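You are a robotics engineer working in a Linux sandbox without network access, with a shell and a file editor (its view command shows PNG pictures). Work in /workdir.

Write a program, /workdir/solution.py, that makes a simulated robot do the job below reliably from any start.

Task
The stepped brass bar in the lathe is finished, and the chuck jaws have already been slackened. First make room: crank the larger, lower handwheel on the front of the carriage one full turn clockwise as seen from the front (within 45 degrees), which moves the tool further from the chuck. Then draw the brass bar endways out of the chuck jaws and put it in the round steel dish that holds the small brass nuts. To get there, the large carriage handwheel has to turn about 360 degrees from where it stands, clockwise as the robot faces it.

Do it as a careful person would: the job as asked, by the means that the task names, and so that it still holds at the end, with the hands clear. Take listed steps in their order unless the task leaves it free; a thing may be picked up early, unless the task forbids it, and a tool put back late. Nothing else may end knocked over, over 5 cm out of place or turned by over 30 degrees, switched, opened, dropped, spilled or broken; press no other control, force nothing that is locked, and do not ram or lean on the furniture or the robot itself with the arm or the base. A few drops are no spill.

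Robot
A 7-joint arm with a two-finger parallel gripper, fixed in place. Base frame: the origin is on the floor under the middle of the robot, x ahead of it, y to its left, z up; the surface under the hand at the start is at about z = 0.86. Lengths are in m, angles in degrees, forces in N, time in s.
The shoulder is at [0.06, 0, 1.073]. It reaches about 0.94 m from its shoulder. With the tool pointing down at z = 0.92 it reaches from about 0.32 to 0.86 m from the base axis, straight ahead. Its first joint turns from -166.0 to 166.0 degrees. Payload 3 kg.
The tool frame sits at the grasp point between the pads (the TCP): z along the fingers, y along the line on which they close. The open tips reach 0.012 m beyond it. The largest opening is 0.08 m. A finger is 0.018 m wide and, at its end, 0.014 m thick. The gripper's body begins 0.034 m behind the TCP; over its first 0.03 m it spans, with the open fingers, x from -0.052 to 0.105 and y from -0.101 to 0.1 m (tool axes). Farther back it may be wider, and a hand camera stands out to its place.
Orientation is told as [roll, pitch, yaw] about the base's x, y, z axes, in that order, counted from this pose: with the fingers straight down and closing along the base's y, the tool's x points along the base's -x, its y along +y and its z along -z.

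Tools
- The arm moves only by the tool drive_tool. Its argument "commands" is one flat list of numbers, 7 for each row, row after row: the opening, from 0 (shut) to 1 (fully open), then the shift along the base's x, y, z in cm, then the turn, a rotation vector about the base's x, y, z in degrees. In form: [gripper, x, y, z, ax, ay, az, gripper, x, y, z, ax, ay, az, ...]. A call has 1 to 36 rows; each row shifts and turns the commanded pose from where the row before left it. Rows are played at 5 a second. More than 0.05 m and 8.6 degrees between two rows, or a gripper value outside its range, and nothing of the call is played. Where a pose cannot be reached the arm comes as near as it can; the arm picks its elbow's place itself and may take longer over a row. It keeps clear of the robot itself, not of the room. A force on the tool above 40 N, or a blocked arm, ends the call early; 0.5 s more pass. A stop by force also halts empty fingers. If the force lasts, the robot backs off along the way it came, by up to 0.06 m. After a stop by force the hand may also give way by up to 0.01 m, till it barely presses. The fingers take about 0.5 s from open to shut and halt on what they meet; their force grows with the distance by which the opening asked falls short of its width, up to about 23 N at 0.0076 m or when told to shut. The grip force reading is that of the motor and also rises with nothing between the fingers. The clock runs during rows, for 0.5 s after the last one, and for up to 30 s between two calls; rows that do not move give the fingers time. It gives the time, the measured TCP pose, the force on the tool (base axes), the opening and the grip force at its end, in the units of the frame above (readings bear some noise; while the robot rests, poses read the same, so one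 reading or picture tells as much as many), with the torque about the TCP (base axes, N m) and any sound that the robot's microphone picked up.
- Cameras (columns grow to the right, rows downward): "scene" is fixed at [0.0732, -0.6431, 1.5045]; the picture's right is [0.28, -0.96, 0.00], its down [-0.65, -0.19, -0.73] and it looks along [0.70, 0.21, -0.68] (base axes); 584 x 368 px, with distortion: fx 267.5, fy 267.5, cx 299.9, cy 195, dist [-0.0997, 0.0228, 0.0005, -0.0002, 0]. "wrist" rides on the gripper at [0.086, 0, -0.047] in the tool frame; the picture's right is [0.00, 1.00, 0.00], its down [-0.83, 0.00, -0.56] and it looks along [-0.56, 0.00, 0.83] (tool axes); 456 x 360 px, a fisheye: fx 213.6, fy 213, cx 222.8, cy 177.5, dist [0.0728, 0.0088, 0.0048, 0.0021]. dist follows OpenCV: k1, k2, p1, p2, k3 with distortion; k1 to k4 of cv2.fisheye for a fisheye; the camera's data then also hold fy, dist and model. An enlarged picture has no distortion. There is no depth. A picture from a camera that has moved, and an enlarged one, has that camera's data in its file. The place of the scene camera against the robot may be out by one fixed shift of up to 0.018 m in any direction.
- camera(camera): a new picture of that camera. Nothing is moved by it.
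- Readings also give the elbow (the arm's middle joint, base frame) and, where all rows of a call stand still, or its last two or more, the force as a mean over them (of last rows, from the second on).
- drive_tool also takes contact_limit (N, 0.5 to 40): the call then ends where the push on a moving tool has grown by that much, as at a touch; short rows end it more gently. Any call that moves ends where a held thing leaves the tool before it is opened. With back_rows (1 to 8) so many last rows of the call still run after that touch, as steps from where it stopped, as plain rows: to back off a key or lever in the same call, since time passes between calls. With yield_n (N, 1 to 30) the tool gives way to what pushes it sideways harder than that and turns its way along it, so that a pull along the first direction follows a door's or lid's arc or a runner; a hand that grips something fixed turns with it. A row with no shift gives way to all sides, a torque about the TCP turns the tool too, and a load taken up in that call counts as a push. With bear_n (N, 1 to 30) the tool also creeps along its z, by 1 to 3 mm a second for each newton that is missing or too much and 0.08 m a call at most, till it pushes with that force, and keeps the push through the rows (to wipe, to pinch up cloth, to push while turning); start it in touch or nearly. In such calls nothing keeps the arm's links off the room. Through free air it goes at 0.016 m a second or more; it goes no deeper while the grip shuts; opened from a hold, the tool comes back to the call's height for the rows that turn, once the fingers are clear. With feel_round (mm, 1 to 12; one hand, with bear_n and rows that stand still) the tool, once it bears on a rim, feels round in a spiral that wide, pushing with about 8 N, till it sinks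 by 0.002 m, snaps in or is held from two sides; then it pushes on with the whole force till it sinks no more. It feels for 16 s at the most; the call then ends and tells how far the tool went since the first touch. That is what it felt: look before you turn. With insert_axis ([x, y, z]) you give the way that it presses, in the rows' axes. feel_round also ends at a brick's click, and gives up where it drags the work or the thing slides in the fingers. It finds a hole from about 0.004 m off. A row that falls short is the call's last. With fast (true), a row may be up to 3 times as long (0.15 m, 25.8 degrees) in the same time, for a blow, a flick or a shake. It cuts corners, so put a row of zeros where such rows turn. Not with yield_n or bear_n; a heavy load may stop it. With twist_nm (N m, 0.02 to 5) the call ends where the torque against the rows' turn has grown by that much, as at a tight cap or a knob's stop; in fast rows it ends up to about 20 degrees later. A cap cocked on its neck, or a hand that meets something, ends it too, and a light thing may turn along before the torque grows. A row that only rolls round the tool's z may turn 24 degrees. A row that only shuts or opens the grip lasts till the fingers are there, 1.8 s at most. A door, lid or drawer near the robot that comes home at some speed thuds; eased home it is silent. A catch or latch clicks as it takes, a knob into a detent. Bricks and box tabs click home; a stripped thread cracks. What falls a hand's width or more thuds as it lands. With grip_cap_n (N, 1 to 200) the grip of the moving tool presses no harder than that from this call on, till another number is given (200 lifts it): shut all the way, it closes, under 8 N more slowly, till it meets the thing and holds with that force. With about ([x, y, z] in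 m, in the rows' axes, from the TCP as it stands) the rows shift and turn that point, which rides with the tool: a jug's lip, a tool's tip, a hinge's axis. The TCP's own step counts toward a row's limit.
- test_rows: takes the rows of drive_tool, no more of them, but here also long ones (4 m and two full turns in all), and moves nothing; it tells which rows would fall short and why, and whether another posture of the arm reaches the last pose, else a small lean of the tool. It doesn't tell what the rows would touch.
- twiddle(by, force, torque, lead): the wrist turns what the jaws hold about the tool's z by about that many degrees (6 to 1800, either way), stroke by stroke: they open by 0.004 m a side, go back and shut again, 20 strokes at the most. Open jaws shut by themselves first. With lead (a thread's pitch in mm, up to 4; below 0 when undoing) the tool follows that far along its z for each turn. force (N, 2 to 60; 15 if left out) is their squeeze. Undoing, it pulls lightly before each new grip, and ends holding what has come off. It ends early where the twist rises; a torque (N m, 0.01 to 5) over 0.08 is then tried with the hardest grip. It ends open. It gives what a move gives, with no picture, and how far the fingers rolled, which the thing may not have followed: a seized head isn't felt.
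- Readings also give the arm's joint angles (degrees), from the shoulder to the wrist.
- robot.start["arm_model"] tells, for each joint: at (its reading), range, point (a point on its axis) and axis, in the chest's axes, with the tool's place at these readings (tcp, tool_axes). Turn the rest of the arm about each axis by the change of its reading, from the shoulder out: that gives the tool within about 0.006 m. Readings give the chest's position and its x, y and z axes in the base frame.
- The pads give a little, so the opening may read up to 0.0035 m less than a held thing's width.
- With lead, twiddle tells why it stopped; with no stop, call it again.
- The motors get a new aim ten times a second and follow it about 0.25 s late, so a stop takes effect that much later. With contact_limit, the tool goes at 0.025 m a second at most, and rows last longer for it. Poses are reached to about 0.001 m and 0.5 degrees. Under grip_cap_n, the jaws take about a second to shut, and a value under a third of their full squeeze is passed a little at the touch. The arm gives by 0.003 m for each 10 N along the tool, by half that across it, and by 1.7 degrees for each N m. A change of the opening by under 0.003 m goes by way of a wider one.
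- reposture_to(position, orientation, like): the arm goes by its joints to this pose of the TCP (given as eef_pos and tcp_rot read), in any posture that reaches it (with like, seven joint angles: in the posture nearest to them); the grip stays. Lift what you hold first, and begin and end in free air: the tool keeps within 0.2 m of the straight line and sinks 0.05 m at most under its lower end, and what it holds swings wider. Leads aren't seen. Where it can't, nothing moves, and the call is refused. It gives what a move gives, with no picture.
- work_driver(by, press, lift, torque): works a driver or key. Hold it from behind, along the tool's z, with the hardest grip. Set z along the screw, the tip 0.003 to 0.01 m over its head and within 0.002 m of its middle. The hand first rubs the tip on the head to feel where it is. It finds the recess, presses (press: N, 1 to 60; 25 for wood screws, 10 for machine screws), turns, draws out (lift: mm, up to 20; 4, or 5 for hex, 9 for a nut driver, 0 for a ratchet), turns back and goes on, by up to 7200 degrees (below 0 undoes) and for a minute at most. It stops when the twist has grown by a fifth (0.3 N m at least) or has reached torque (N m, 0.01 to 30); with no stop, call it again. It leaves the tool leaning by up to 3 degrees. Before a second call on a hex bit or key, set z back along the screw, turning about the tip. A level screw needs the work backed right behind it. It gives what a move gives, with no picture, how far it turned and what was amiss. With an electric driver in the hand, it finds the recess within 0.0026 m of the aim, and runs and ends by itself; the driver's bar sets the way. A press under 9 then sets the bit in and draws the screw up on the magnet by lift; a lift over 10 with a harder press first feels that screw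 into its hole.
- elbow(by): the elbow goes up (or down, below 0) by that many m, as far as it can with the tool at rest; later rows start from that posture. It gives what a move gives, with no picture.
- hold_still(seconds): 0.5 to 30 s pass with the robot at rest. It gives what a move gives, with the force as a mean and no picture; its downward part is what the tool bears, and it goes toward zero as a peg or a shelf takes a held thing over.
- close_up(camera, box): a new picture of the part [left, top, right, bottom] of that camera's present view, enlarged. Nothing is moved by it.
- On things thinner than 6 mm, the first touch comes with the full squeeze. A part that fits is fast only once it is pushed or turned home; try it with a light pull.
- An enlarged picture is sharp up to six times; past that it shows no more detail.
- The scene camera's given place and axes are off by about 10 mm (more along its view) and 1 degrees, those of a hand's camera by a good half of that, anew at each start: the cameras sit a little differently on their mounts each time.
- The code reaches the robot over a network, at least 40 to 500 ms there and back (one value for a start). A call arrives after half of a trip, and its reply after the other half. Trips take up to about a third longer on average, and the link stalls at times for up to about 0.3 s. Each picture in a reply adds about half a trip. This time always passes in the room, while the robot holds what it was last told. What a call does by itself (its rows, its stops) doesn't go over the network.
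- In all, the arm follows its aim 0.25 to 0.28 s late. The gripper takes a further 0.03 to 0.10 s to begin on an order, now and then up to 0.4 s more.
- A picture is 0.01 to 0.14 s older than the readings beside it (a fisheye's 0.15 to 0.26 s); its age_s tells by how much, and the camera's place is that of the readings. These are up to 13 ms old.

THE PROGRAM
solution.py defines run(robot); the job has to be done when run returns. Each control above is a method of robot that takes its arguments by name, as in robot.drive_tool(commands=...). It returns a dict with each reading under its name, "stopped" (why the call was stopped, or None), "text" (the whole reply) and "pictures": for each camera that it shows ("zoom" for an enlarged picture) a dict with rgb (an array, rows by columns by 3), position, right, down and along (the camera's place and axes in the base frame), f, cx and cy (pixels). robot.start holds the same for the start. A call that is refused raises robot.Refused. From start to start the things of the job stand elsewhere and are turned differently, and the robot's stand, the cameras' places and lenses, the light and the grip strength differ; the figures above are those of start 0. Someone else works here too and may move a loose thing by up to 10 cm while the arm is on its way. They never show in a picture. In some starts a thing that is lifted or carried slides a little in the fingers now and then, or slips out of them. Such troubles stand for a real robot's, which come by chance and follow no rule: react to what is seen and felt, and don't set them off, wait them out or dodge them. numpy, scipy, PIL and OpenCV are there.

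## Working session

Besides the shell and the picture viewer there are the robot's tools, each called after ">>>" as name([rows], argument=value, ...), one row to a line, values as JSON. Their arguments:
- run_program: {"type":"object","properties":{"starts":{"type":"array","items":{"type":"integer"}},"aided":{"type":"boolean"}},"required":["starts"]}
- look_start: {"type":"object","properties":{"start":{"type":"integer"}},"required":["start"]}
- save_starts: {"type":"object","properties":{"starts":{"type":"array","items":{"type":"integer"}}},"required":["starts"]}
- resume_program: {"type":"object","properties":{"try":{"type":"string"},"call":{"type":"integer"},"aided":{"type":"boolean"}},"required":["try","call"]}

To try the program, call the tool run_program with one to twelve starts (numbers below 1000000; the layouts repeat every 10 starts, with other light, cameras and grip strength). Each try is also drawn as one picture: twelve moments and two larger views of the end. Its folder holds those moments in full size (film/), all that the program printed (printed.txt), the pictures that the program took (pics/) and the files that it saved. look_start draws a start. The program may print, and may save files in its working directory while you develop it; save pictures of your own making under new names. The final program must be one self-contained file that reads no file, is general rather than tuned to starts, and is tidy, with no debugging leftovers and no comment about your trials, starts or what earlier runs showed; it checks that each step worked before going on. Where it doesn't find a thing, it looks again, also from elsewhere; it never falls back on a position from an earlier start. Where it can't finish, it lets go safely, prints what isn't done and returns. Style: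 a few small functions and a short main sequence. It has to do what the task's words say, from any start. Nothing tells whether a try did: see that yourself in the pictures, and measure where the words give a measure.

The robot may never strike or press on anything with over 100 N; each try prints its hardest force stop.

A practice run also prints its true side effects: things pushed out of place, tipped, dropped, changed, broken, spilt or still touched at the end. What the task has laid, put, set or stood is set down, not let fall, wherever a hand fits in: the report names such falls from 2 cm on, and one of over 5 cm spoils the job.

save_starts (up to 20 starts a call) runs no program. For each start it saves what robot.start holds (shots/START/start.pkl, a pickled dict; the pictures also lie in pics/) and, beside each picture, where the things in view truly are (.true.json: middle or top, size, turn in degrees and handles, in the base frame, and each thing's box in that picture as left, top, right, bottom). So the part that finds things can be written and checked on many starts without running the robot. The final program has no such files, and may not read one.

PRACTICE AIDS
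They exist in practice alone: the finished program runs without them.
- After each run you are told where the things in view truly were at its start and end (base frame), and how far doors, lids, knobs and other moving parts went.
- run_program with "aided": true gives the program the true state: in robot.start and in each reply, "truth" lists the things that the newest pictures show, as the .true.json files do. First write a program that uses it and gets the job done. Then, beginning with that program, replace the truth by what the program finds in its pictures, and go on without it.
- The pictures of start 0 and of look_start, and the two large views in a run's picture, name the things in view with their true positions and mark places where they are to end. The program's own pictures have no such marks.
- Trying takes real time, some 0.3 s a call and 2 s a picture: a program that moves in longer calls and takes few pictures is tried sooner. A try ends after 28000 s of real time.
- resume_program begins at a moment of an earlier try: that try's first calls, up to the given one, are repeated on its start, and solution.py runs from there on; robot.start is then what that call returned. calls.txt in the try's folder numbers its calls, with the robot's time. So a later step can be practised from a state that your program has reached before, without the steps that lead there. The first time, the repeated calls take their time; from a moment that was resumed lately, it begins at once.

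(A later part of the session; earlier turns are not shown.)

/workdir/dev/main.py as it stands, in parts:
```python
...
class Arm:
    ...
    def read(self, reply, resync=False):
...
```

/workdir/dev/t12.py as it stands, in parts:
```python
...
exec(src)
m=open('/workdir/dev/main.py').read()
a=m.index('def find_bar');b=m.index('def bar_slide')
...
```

```bash
cd /workdir && sed -n 330,900p solution.py
```

```text
        middles = middles + (offsets @ frame.axes.T)[:, None]
        for side in (unit(across), -unit(across)):
            outside, inside = (np.array(view.colours(middles + side * (half + step))) for step in (blur, -blur))
            contrast = abs(outside - inside).sum(0) / ((outside + inside).sum(0) + 30)
            strengths.append(np.minimum(contrast, 0.3) * (outside.any(0) & inside.any(0)))
    return np.hstack(strengths).mean(1)


def fit_outline(views, frame, tubes, reach):
    """The frame, shifted by up to reach along its axes, in which the tubes fit the pictures best."""
    for step in (0.0015, 0.0004):
        offsets = np.array(list(product(*(step * np.arange(-n, n + 1) for n in np.ceil(np.array(reach) / step)))))
        strength = outline_strength(views, frame, tubes, offsets, max(step, 0.0007))
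        frame, reach = frame.shifted(offsets[strength.argmax()]), np.minimum(reach, 0.0015)
    return frame, strength.max()


def handle_spot(angle, depth=HANDLE_GRIP):
    """Where the crank handle is with the wheel turned clockwise from handle-up, seen from the front."""
    return [depth, 0, WHEEL[2]] + HANDLE_RADIUS * turn(X, angle) @ Z


def handle_angle(views, carriage):
    """The angle at which a dark peg stands out from the wheel."""
    def likeness(angle):
        peg = rod(handle_spot(angle, -0.042), handle_spot(angle, -0.059), 0.0058)
        shades = [np.mean(np.max(view.colours(carriage(peg[0])), 0)) / view.rgb.mean() for view in views]
        return outline_strength(views, carriage, [peg], np.zeros((1, 3)), 0.0012)[0] - 0.2 * max(shades)
    return max(range(-180, 180, 2), key=likeness)


def brass_spots(view, dish):
    """The brass-coloured spots on the floor of the dish."""
    points = grid(dish([0, 0, NUT_TOP - 0.002]), 0.05, 0.001)
    red, green, blue = view.colours(points)
    yellow = (np.minimum(red, 1.2 * green) - blue) / (red + 20)
    brass = ndimage.binary_opening(yellow > np.median(yellow) + 0.25, np.ones((3, 3)))
    return points[brass & (np.linalg.norm(dish.local(points)[..., :2], axis=-1) < 0.045)]


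def find_bar(view, centre, half):
    """A frame along the bar that lies near the centre: a strip yellower than its surroundings."""
    found = []
    for yaw in range(0, 180, 3):
        points = Frame(centre, yaw)(grid(0 * Z, half + 0.045, 0.0015))
        yellow = ndimage.uniform_filter(view.yellowness(points), 3)
        mean = ndimage.uniform_filter(yellow, (39, 1))
        beside = np.maximum(np.roll(mean, 6, 1), np.roll(mean, -6, 1)).clip(np.median(yellow))
        score = 0.75 * ndimage.minimum_filter(yellow, (27, 1)) + 0.25 * mean - beside
        score[np.linalg.norm(points - centre, axis=-1) > half] = -np.inf
        i, j = np.unravel_index(score.argmax(), score.shape)
        ahead, behind = (abs(row[j] - row[[j - 6, j + 6]].mean()) for row in yellow[[i + 27, i - 27]])
        towards_grey_end = np.sign(ahead - behind) * X
        found.append((score[i, j], Frame(points[i, j], yaw).shifted(0.009 * towards_grey_end)))
    score, bar = max(found, key=lambda pair: pair[0])
    return bar if score > 0.09 else None


def bar_overhang(arm, view, dish):
    """How far the held bar's middle lies towards the camera, from where its brass ends against the dish."""
    reach = np.arange(0.012, 0.076, 0.001)
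    along = view.yellowness(arm.position + (np.outer(reach, X) + 0.009 * Z) @ arm.axes.T)
    steel = np.median(view.yellowness(grid(dish(NUT_TOP * Z), 0.04, 0.004)))
    return reach[np.cumsum(np.sign(along - steel - 0.12)).argmax()] - BAR_LENGTH / 2


def locate_lathe(arm):
    """Looks around from above until the lathe is seen."""
    views = [arm.camera]
    edge, lathe = find_tray_edge(views), find_lathe(views)
    directions = ([edge.yaw] if edge else []) + [0, 50, 100, 0, -50, -100]
    arm.travel(np.r_[arm.position[:2], max(arm.position[2], 1.28)])
    while lathe is None:
        if not directions:
            raise GiveUp("the lathe was not found")
        heading = turn(Z, directions.pop(0))
        arm.travel(heading @ [0.42, 0, 1.3], heading @ DOWN)
        views.append(arm.look())
        lathe = find_lathe(views)
    return lathe


def survey(arm, lathe):
    """Calibrates the hand camera on views of the bench, and finds the lathe more exactly."""
    views = []
    for place in (lathe, lathe.shifted([0.03, 0.08, 0.02])):
        for eye, target, roll in (([-0.25, 0.2, 1.25], [-0.08, 0.2, BENCH], 0),
                                  ([-0.27, 0.05, 1.2], [-0.08, 0.1, BENCH], 60),
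                                  ([-0.18, 0.15, 1.2], [-0.06, 0.1, BENCH], -60),
                                  ([-0.32, 0.1, 1.1], [-0.03, 0.05, 0.9], 0)):
            arm.travel(*arm.facing(place(eye), place(target), roll))
            views.append(arm.look(place(target)))
        error = camera_error(views)
        if error is not None:
            arm.camera_error = error
            return find_lathe([view.corrected(error) for view in views]) or lathe
    raise GiveUp("the hand camera could not be calibrated")


def level_hand(lathe, dip, heading, lean=0):
    """Fingers towards the lathe's front with the camera on top, headed as the wrist's range allows."""
    heading = max(heading, wrapped(bearing(lathe.origin) - lathe.yaw) + 17)
    return (lathe.axes @ turn(Z, heading) @ turn(Y, dip) @ turn(X, -lean)
            @ turn(Y, -90) @ turn(Z, 180) @ DOWN)


def see_wheel(arm, carriage, reach):
    """The carriage's frame and the handle's angle, from the front of the large wheel."""
    rims = [ring(WHEEL, X, 0.0365, 0.004), ring(SMALL_WHEEL, X, 0.026, 0.004)]
    for places in (((-0.19, -0.11, 0.94), (-0.19, -0.03, 0.94)), ((-0.2, -0.13, 0.96), (-0.18, -0.05, 0.96))):
        views = []
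        for place, heading in zip(places, (30, 10)):
            arm.travel(carriage(place), level_hand(carriage, 10, heading))
            views.append(arm.look(carriage([-0.03, 0, 0.945]), 90))
        found, strength = fit_outline(views, carriage, rims, reach)
        if strength > 0.09:
            return found, handle_angle(views, found)
        reach = np.maximum(reach, 0.016)
    raise GiveUp("the carriage handwheel was not found")


def crank_pose(lathe, start, angle, middle):
    """The tool's pose on the handle at this angle, within the stroke that passes `middle`."""
    def posture(at):
        return [np.interp(at, CRANK_POSTURES[:, 0], column, period=360) for column in CRANK_POSTURES.T[1:]]
    dip, lean, _, x, z = posture(angle)
    axes = level_hand(lathe, dip, posture(middle)[2], lean)
    rolled = 0.0055 * np.radians(angle - middle) * np.sin(np.radians(middle))
    handle = lathe(handle_spot(angle) - TRAVEL_PER_TURN * (angle - start) / 360 * Y)
    return handle - axes @ [x + rolled, 0, z], axes


def clear_of_handle(lathe, position, axes):
    """The pose from which the open fingers slide onto the handle."""
    return position - 0.075 * unit(lathe.axes @ X + axes[2, 2] * Z), axes


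def work_handle(arm, lathe, start, angle):
    """Turns the wheel on to one turn past its start. The handle doesn't revolve, hence short strokes."""
    stops = np.linspace(angle, start + 360, int(np.ceil((start + 360 - angle) / 30)) + 1)
    arm.fingers(0.028)
    first = crank_pose(lathe, start, angle, stops[:2].mean())
    if arm.move(*clear_of_handle(lathe, *first)) and arm.move(*first, contact_limit=6):
        for begin, end in zip(stops, stops[1:]):
            poses = [crank_pose(lathe, start, at, (begin + end) / 2) for at in np.linspace(begin, end + 3, 8)]
            if not arm.move(*poses[0]):
                break
            arm.fingers(0, grip_cap_n=6)
            going = 0.010 < arm.width < 0.025 and arm.follow(poses[1:]) and np.linalg.norm(arm.force) < 15
            arm.fingers(0.028)
            if not going:
                break
    arm.move(*clear_of_handle(lathe, *arm.aim), step=0.015)


def crank(arm, lathe):
    """Cranks the large wheel one turn clockwise; returns the lathe's exact frame."""
    arm.travel(lathe([-0.2, 0.05, 1.25]), lathe.axes @ DOWN)
    arm.reposture(lathe([-0.15, 0, 1.12]), level_hand(lathe, 20, 25),
                  [bearing(lathe.origin) + 10, 10, -25, 135, 130, 60, 38])
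    lathe, start = see_wheel(arm, lathe, [0.007, 0.008, 0.004])
    turned = 0
    for _ in range(8):
        work_handle(arm, lathe, start, start + turned)
        carriage, angle = see_wheel(arm, lathe.shifted(-TRAVEL_PER_TURN / 2 * Y), [0.002, 0.016, 0.002])
        by_travel = -360 * lathe.local(carriage.origin)[1] / TRAVEL_PER_TURN
        turned = by_travel + wrapped(angle - start - by_travel)
        if turned > 340:
            break
    arm.travel(lathe([-0.17, 0, 1.15]), level_hand(lathe, 20, 25))
    if abs(turned - 360) > 40:
        raise GiveUp(f"the handwheel has turned {turned:.0f} degrees")
    return lathe


def hand_over_chuck(lathe, lean, tilt):
    """Fingers down and closing across the bar, the camera on the chuck's side."""
    return lathe.axes @ turn(Y, -tilt) @ turn(X, lean) @ turn(Z, -90) @ DOWN


def see_bar_tip(arm, lathe):
    """A frame at the tip of the bar in the chuck."""
    bar = [rod(0.0015 * Y, 0.0165 * Y, 0.003), ring(-0.0005 * Y, Y, 0.003)]
    chuck = [rod((CHUCK_FACE + 0.003) * Y, (CHUCK_FACE + 0.028) * Y, 0.055, 30), ring(CHUCK_FACE * Y, Y, 0.055)]
    guess = lathe.shifted(BAR_TIP)
    for reach, back in ((0.004, 0.0425), (0.012, 0.06)):
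        views = []
        for x, tilt in ((-0.144, 45), (-0.039, 16)):
            arm.travel(guess([x, -back, 0.14]), hand_over_chuck(lathe, 5, tilt))
            views.append(arm.look(guess(0.0275 * Y), 70))
        tip, _ = fit_outline(views, guess, bar + chuck, [reach, reach, 0])
        if fit_outline(views, tip, bar, [0.001] * 3)[1] > 0.11:
            return tip
    raise GiveUp("the bar was not found in the chuck")


def pull_bar(arm, grip):
    """Grips the bar and pulls it endways, giving way to side loads; tells whether it came out."""
    arm.fingers(0, grip_cap_n=200)
    goal = grip(-(BAR_IN_JAWS + 0.014) * Y)
    for limit in (10, 12, 14, 16):
        give = np.clip(0.0004 * arm.force @ arm.axes[:, 1], -0.002, 0.002) * arm.axes[:, 1]
        goal = goal + give
        arm.carry(arm.aim[0] + give)
        arm.carry(goal, contact_limit=limit)
        if np.linalg.norm(arm.position - goal) < 0.007:
            return True
    arm.carry(grip.origin, contact_limit=16)
    return False


def draw_bar(arm, lathe):
    """Draws the bar out by its free end. Held on only a little of its hexagon, it can't wedge in the jaws."""
    direction, axes = bearing(lathe(BAR_TIP)), hand_over_chuck(lathe, 8, 16)
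    arm.reposture(lathe([-0.05, 0.1, 1.25]), axes, [direction, 10, 0, 95, 5, 65, direction - lathe.yaw + 85])
    for _ in range(3):
        arm.fingers(0.022)
        grip = see_bar_tip(arm, lathe).shifted(BAR_GRIP * Y - 0.005 * axes[:, 2] @ lathe.axes)
        arm.travel(grip.origin - 0.05 * axes[:, 2], axes)
        with suppress(Dropped):
            if any(arm.move(grip.origin, contact_limit=5) for _ in range(2)) and pull_bar(arm, grip):
                return
        arm.fingers(0.022)
        arm.travel(arm.aim[0] - 0.05 * axes[:, 2])
    raise GiveUp("the bar could not be drawn out of the jaws")


def withdraw(arm, lathe):
    """Takes the hand straight up, then out in front of the lathe."""
    x, y, _ = lathe.local(arm.aim[0])
    for place in (lathe([x, y, 1.105]), lathe([min(x, -0.15), y, 1.105])):
        if not any(arm.carry(place) or not arm.stopped for _ in range(2)):
            raise GiveUp("the hand could not be withdrawn")


def dish_rim():
    return [ring(DISH_RIM * Z, Z, DISH_RADIUS, 0.0008)]


def see_dish(arm, lathe):
    """The dish's frame and a close view of it."""
    offsets = np.array(list(product(np.arange(-0.44, -0.145, 0.005), np.arange(-0.3, 0.3, 0.005), [0])))
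    for y in (0.3, 0.1, 0.45, -0.1):
        arm.carry(lathe([-0.26, y, 1.14]), lathe.axes @ DOWN)
        strength = outline_strength([arm.look()], lathe.shifted(y * Y), dish_rim(), offsets, 0.005)
        dish = lathe.shifted(y * Y + offsets[strength.argmax()])
        arm.carry(dish([0.066, 0, 1.07]))
        view = arm.look(dish(NUT_TOP * Z), 100)
        dish, strength = fit_outline([view], dish, dish_rim(), [0.01, 0.01, 0])
        if strength > 0.09 and 200 < len(brass_spots(view, dish)) < 2000:
            return dish, view
    raise GiveUp("the dish with the nuts was not found")


def release_pose(arm, dish, nuts):
    """The tool's pose that lays the bar clear of nuts and wall, with the fingertips just above the nuts."""
    poses = []
    for yaw, side, lean in product(range(-100, 101, 4), (-1, 1), (0, 10, 20)):
        chord = Frame(dish.origin, bearing(dish.origin) + yaw)
        offsets = side * np.arange(0, 0.039, 0.0005)
        room = abs(chord.local(nuts)[:, 1:2] - offsets).min(0) - abs(offsets) / 5
        position = chord([0, offsets[room.argmax()], NUT_TOP + 0.002 + FINGERTIP + 0.0001 * lean])
        poses.append((room.max() - lean / 5000, position, chord.axes @ turn(Y, lean) @ DOWN))
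    for _, position, axes in sorted(poses, key=lambda pose: -pose[0]):
        if arm.reaches([(position + 0.05 * Z, axes), (position, axes)]):
            return position, axes
    raise GiveUp("the dish is out of reach")


def lay_in_dish(arm, lathe):
    """Lays the bar in the dish after a last look. The hand draws back as it sinks, so a sagging bar lies down."""
    for allowed_gap in (0.01, 0.02, 0.03, 0.04, 0.05):
        withdraw(arm, lathe)
        dish, view = see_dish(arm, lathe)
        position, axes = release_pose(arm, dish, brass_spots(view, dish))
        if not arm.carry(position + 0.05 * Z, axes):
            continue
        view = arm.look(dish(NUT_TOP * Z))
        again, strength = fit_outline([view], dish, dish_rim(), [0.008, 0.008, 0])
        if strength < 0.08 or np.linalg.norm(again.origin - dish.origin) > 0.005:
            continue
        position = position - bar_overhang(arm, view, dish) * np.cross(Z, axes[:, 1])
        if not arm.carry(position, contact_limit=4):
            arm.carry(arm.aim[0] + 0.002 * Z)
        if arm.position[2] < position[2] + allowed_gap:
            arm.fingers(0.014)
            arm.travel(arm.aim[0] + 0.04 * Z, step=0.01)
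            return
    raise GiveUp("the bar could not be lowered into the dish")


def search_bench(arm, lathe):
    """Looks for the fallen bar on the bench and the tray. The views overlap because of glare."""
    for y in (0.15, 0.35, 0.05, 0.25, -0.1):
        spot = lathe([-0.21, y, BENCH + 0.006])
        arm.travel(*arm.facing(lathe([-0.27, y, 1.2]), spot))
        bar = find_bar(arm.look(spot), spot, 0.21)
        if bar:
            arm.travel(*arm.facing(bar.origin + lathe.axes @ [-0.09, 0, 0.25], bar.origin))
            bar = find_bar(arm.look(bar.origin, 80), bar.origin, 0.04)
        if bar:
            return bar
    raise GiveUp("the bar was not found in the dish or on the bench")


def has_room(lathe, dish, position, axes):
    """Whether the hand, lowered here, keeps off the dish and the lathe's carriage, bed and headstock."""
    fingers = [*product((-0.012, 0.012), (-0.036, 0, 0.036), [0])]
    body = [*product((-0.03, 0.03), (-0.1, 0, 0.1), [0]), (-0.055, 0, 0), (0.12, 0, 0)]
    from_dish = np.linalg.norm(dish.local(position + np.array(fingers) @ axes.T)[:, :2], axis=1)
    x, y, _ = lathe.local(position + np.array(body) @ axes.T).T
    front = np.interp(y, [0.05, 0.07, 0.25, 0.27, 0.54, 0.56], [-0.1, 0, 0, -0.045, -0.045, -0.16])
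    return from_dish.min() > DISH_RADIUS + 0.002 and (x < front).all()


def pick_up(arm, lathe, dish, bar):
    """Grips the bar where it lies on the bench or on the tray, as near its middle as there is room."""
    floor = BENCH + (0.002 if lathe.local(bar.origin)[0] > TRAY_FRONT else 0)
    outward = bearing(bar.origin)
    yaws = sorted(wrapped(bar.yaw - outward + np.array([0, 180])), key=abs)
    for slide, yaw in product((0, 0.01, -0.01, 0.02, -0.02), yaws):
        grip, axes = np.r_[bar(slide * X)[:2], floor + 0.002 + FINGERTIP], turn(Z, outward + yaw) @ DOWN
        above = np.r_[grip[:2], arm.aim[0][2]]
        if abs(yaw) < 130 and has_room(lathe, dish, grip, axes) and arm.reaches([(above, axes), (grip, axes)]):
            arm.fingers(0.024)
            arm.travel(above, axes)
            arm.travel(grip + 0.06 * Z)
            arm.move(grip, contact_limit=3)
            arm.fingers(0)
            return
    raise GiveUp("the bar has fallen where the hand has no room")


def deliver(arm, lathe):
    """Lays the bar in the dish and sees that it lies there; a fallen bar is picked up again."""
    for _ in range(5):
        with suppress(Dropped):
            lay_in_dish(arm, lathe)
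        arm.fingers(FULL_OPENING)
        withdraw(arm, lathe)
        dish, view = see_dish(arm, lathe)
        bar = find_bar(view, dish((NUT_TOP - 0.005) * Z), 0.06) or search_bench(arm, lathe)
        if np.linalg.norm(dish.local(bar.origin)[:2]) < DISH_RADIUS - 0.01:
            return
        pick_up(arm, lathe, dish, bar)
    raise GiveUp("the bar did not stay in the fingers")


def let_go(arm, lathe):
    """Sets a held bar down on the free bench, opens the fingers and lifts the hand."""
    if arm.holds_bar():
        with suppress(GiveUp):
            withdraw(arm, lathe)
            arm.travel(lathe([-0.21, 0.02, 1.0]), lathe.axes @ DOWN)
            arm.move(lathe([-0.21, 0.02, BENCH + 0.004 + FINGERTIP]), contact_limit=3)
    arm.fingers(0.03)
    arm.move(arm.aim[0] + 0.08 * Z, contact_limit=5)


def run(robot):
    arm, lathe = Arm(robot), None
    to_do = ["crank the handwheel one turn", "draw the bar out of the chuck", "lay the bar in the dish"]
    try:
        lathe = crank(arm, survey(arm, locate_lathe(arm)))
        to_do.pop(0)
        draw_bar(arm, lathe)
        to_do.pop(0)
        deliver(arm, lathe)
    except (GiveUp, robot.Refused) as trouble:
        let_go(arm, lathe)
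        print(f"Not done: {'; '.join(to_do)}. Reason: {trouble}.")
```

```bash
cd /workdir && python - <<'E'
import re
s=open('dev/main.py').read()
old='"""Draws the bar out by its free end. Held on only a little of its hexagon, it can\'t wedge in the jaws."""'
assert old in s
s=s.replace(old,'"""Draws the bar out by its free end; if that fails, it looks and grips anew."""')
open('dev/main.py','w').write(s)
E
cp dev/main.py solution.py; ls runs | tail -6; cut -c1-110 runs/055_start68/calls.txt | tail -32; ls runs/055_start68
```

```text
053_start15152
054_start15152
055_start15152
055_start3033
055_start68
055_start69
91 136.7 s close_up
92 138.3 s drive_tool
93 140.9 s drive_tool
94 142.0 s drive_tool
95 142.9 s drive_tool
96 146.2 s drive_tool
97 146.3 s camera
98 147.6 s drive_tool
99 150.0 s drive_tool
100 153.1 s drive_tool
101 154.2 s hold_still
102 154.3 s camera
103 157.2 s drive_tool
104 158.3 s hold_still
105 158.5 s close_up
106 158.9 s test_rows
107 160.8 s drive_tool
108 162.0 s hold_still
109 162.1 s close_up
110 162.4 s camera
111 165.4 s drive_tool
112 166.5 s drive_tool
113 168.1 s drive_tool
114 169.4 s drive_tool
115 171.1 s drive_tool
116 171.9 s drive_tool
117 173.8 s drive_tool
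118 174.9 s hold_still
119 175.1 s camera
120 178.2 s drive_tool
121 179.3 s hold_still
122 179.4 s close_up
calls.txt
film
film.png
pics
printed.txt
solution.py
```

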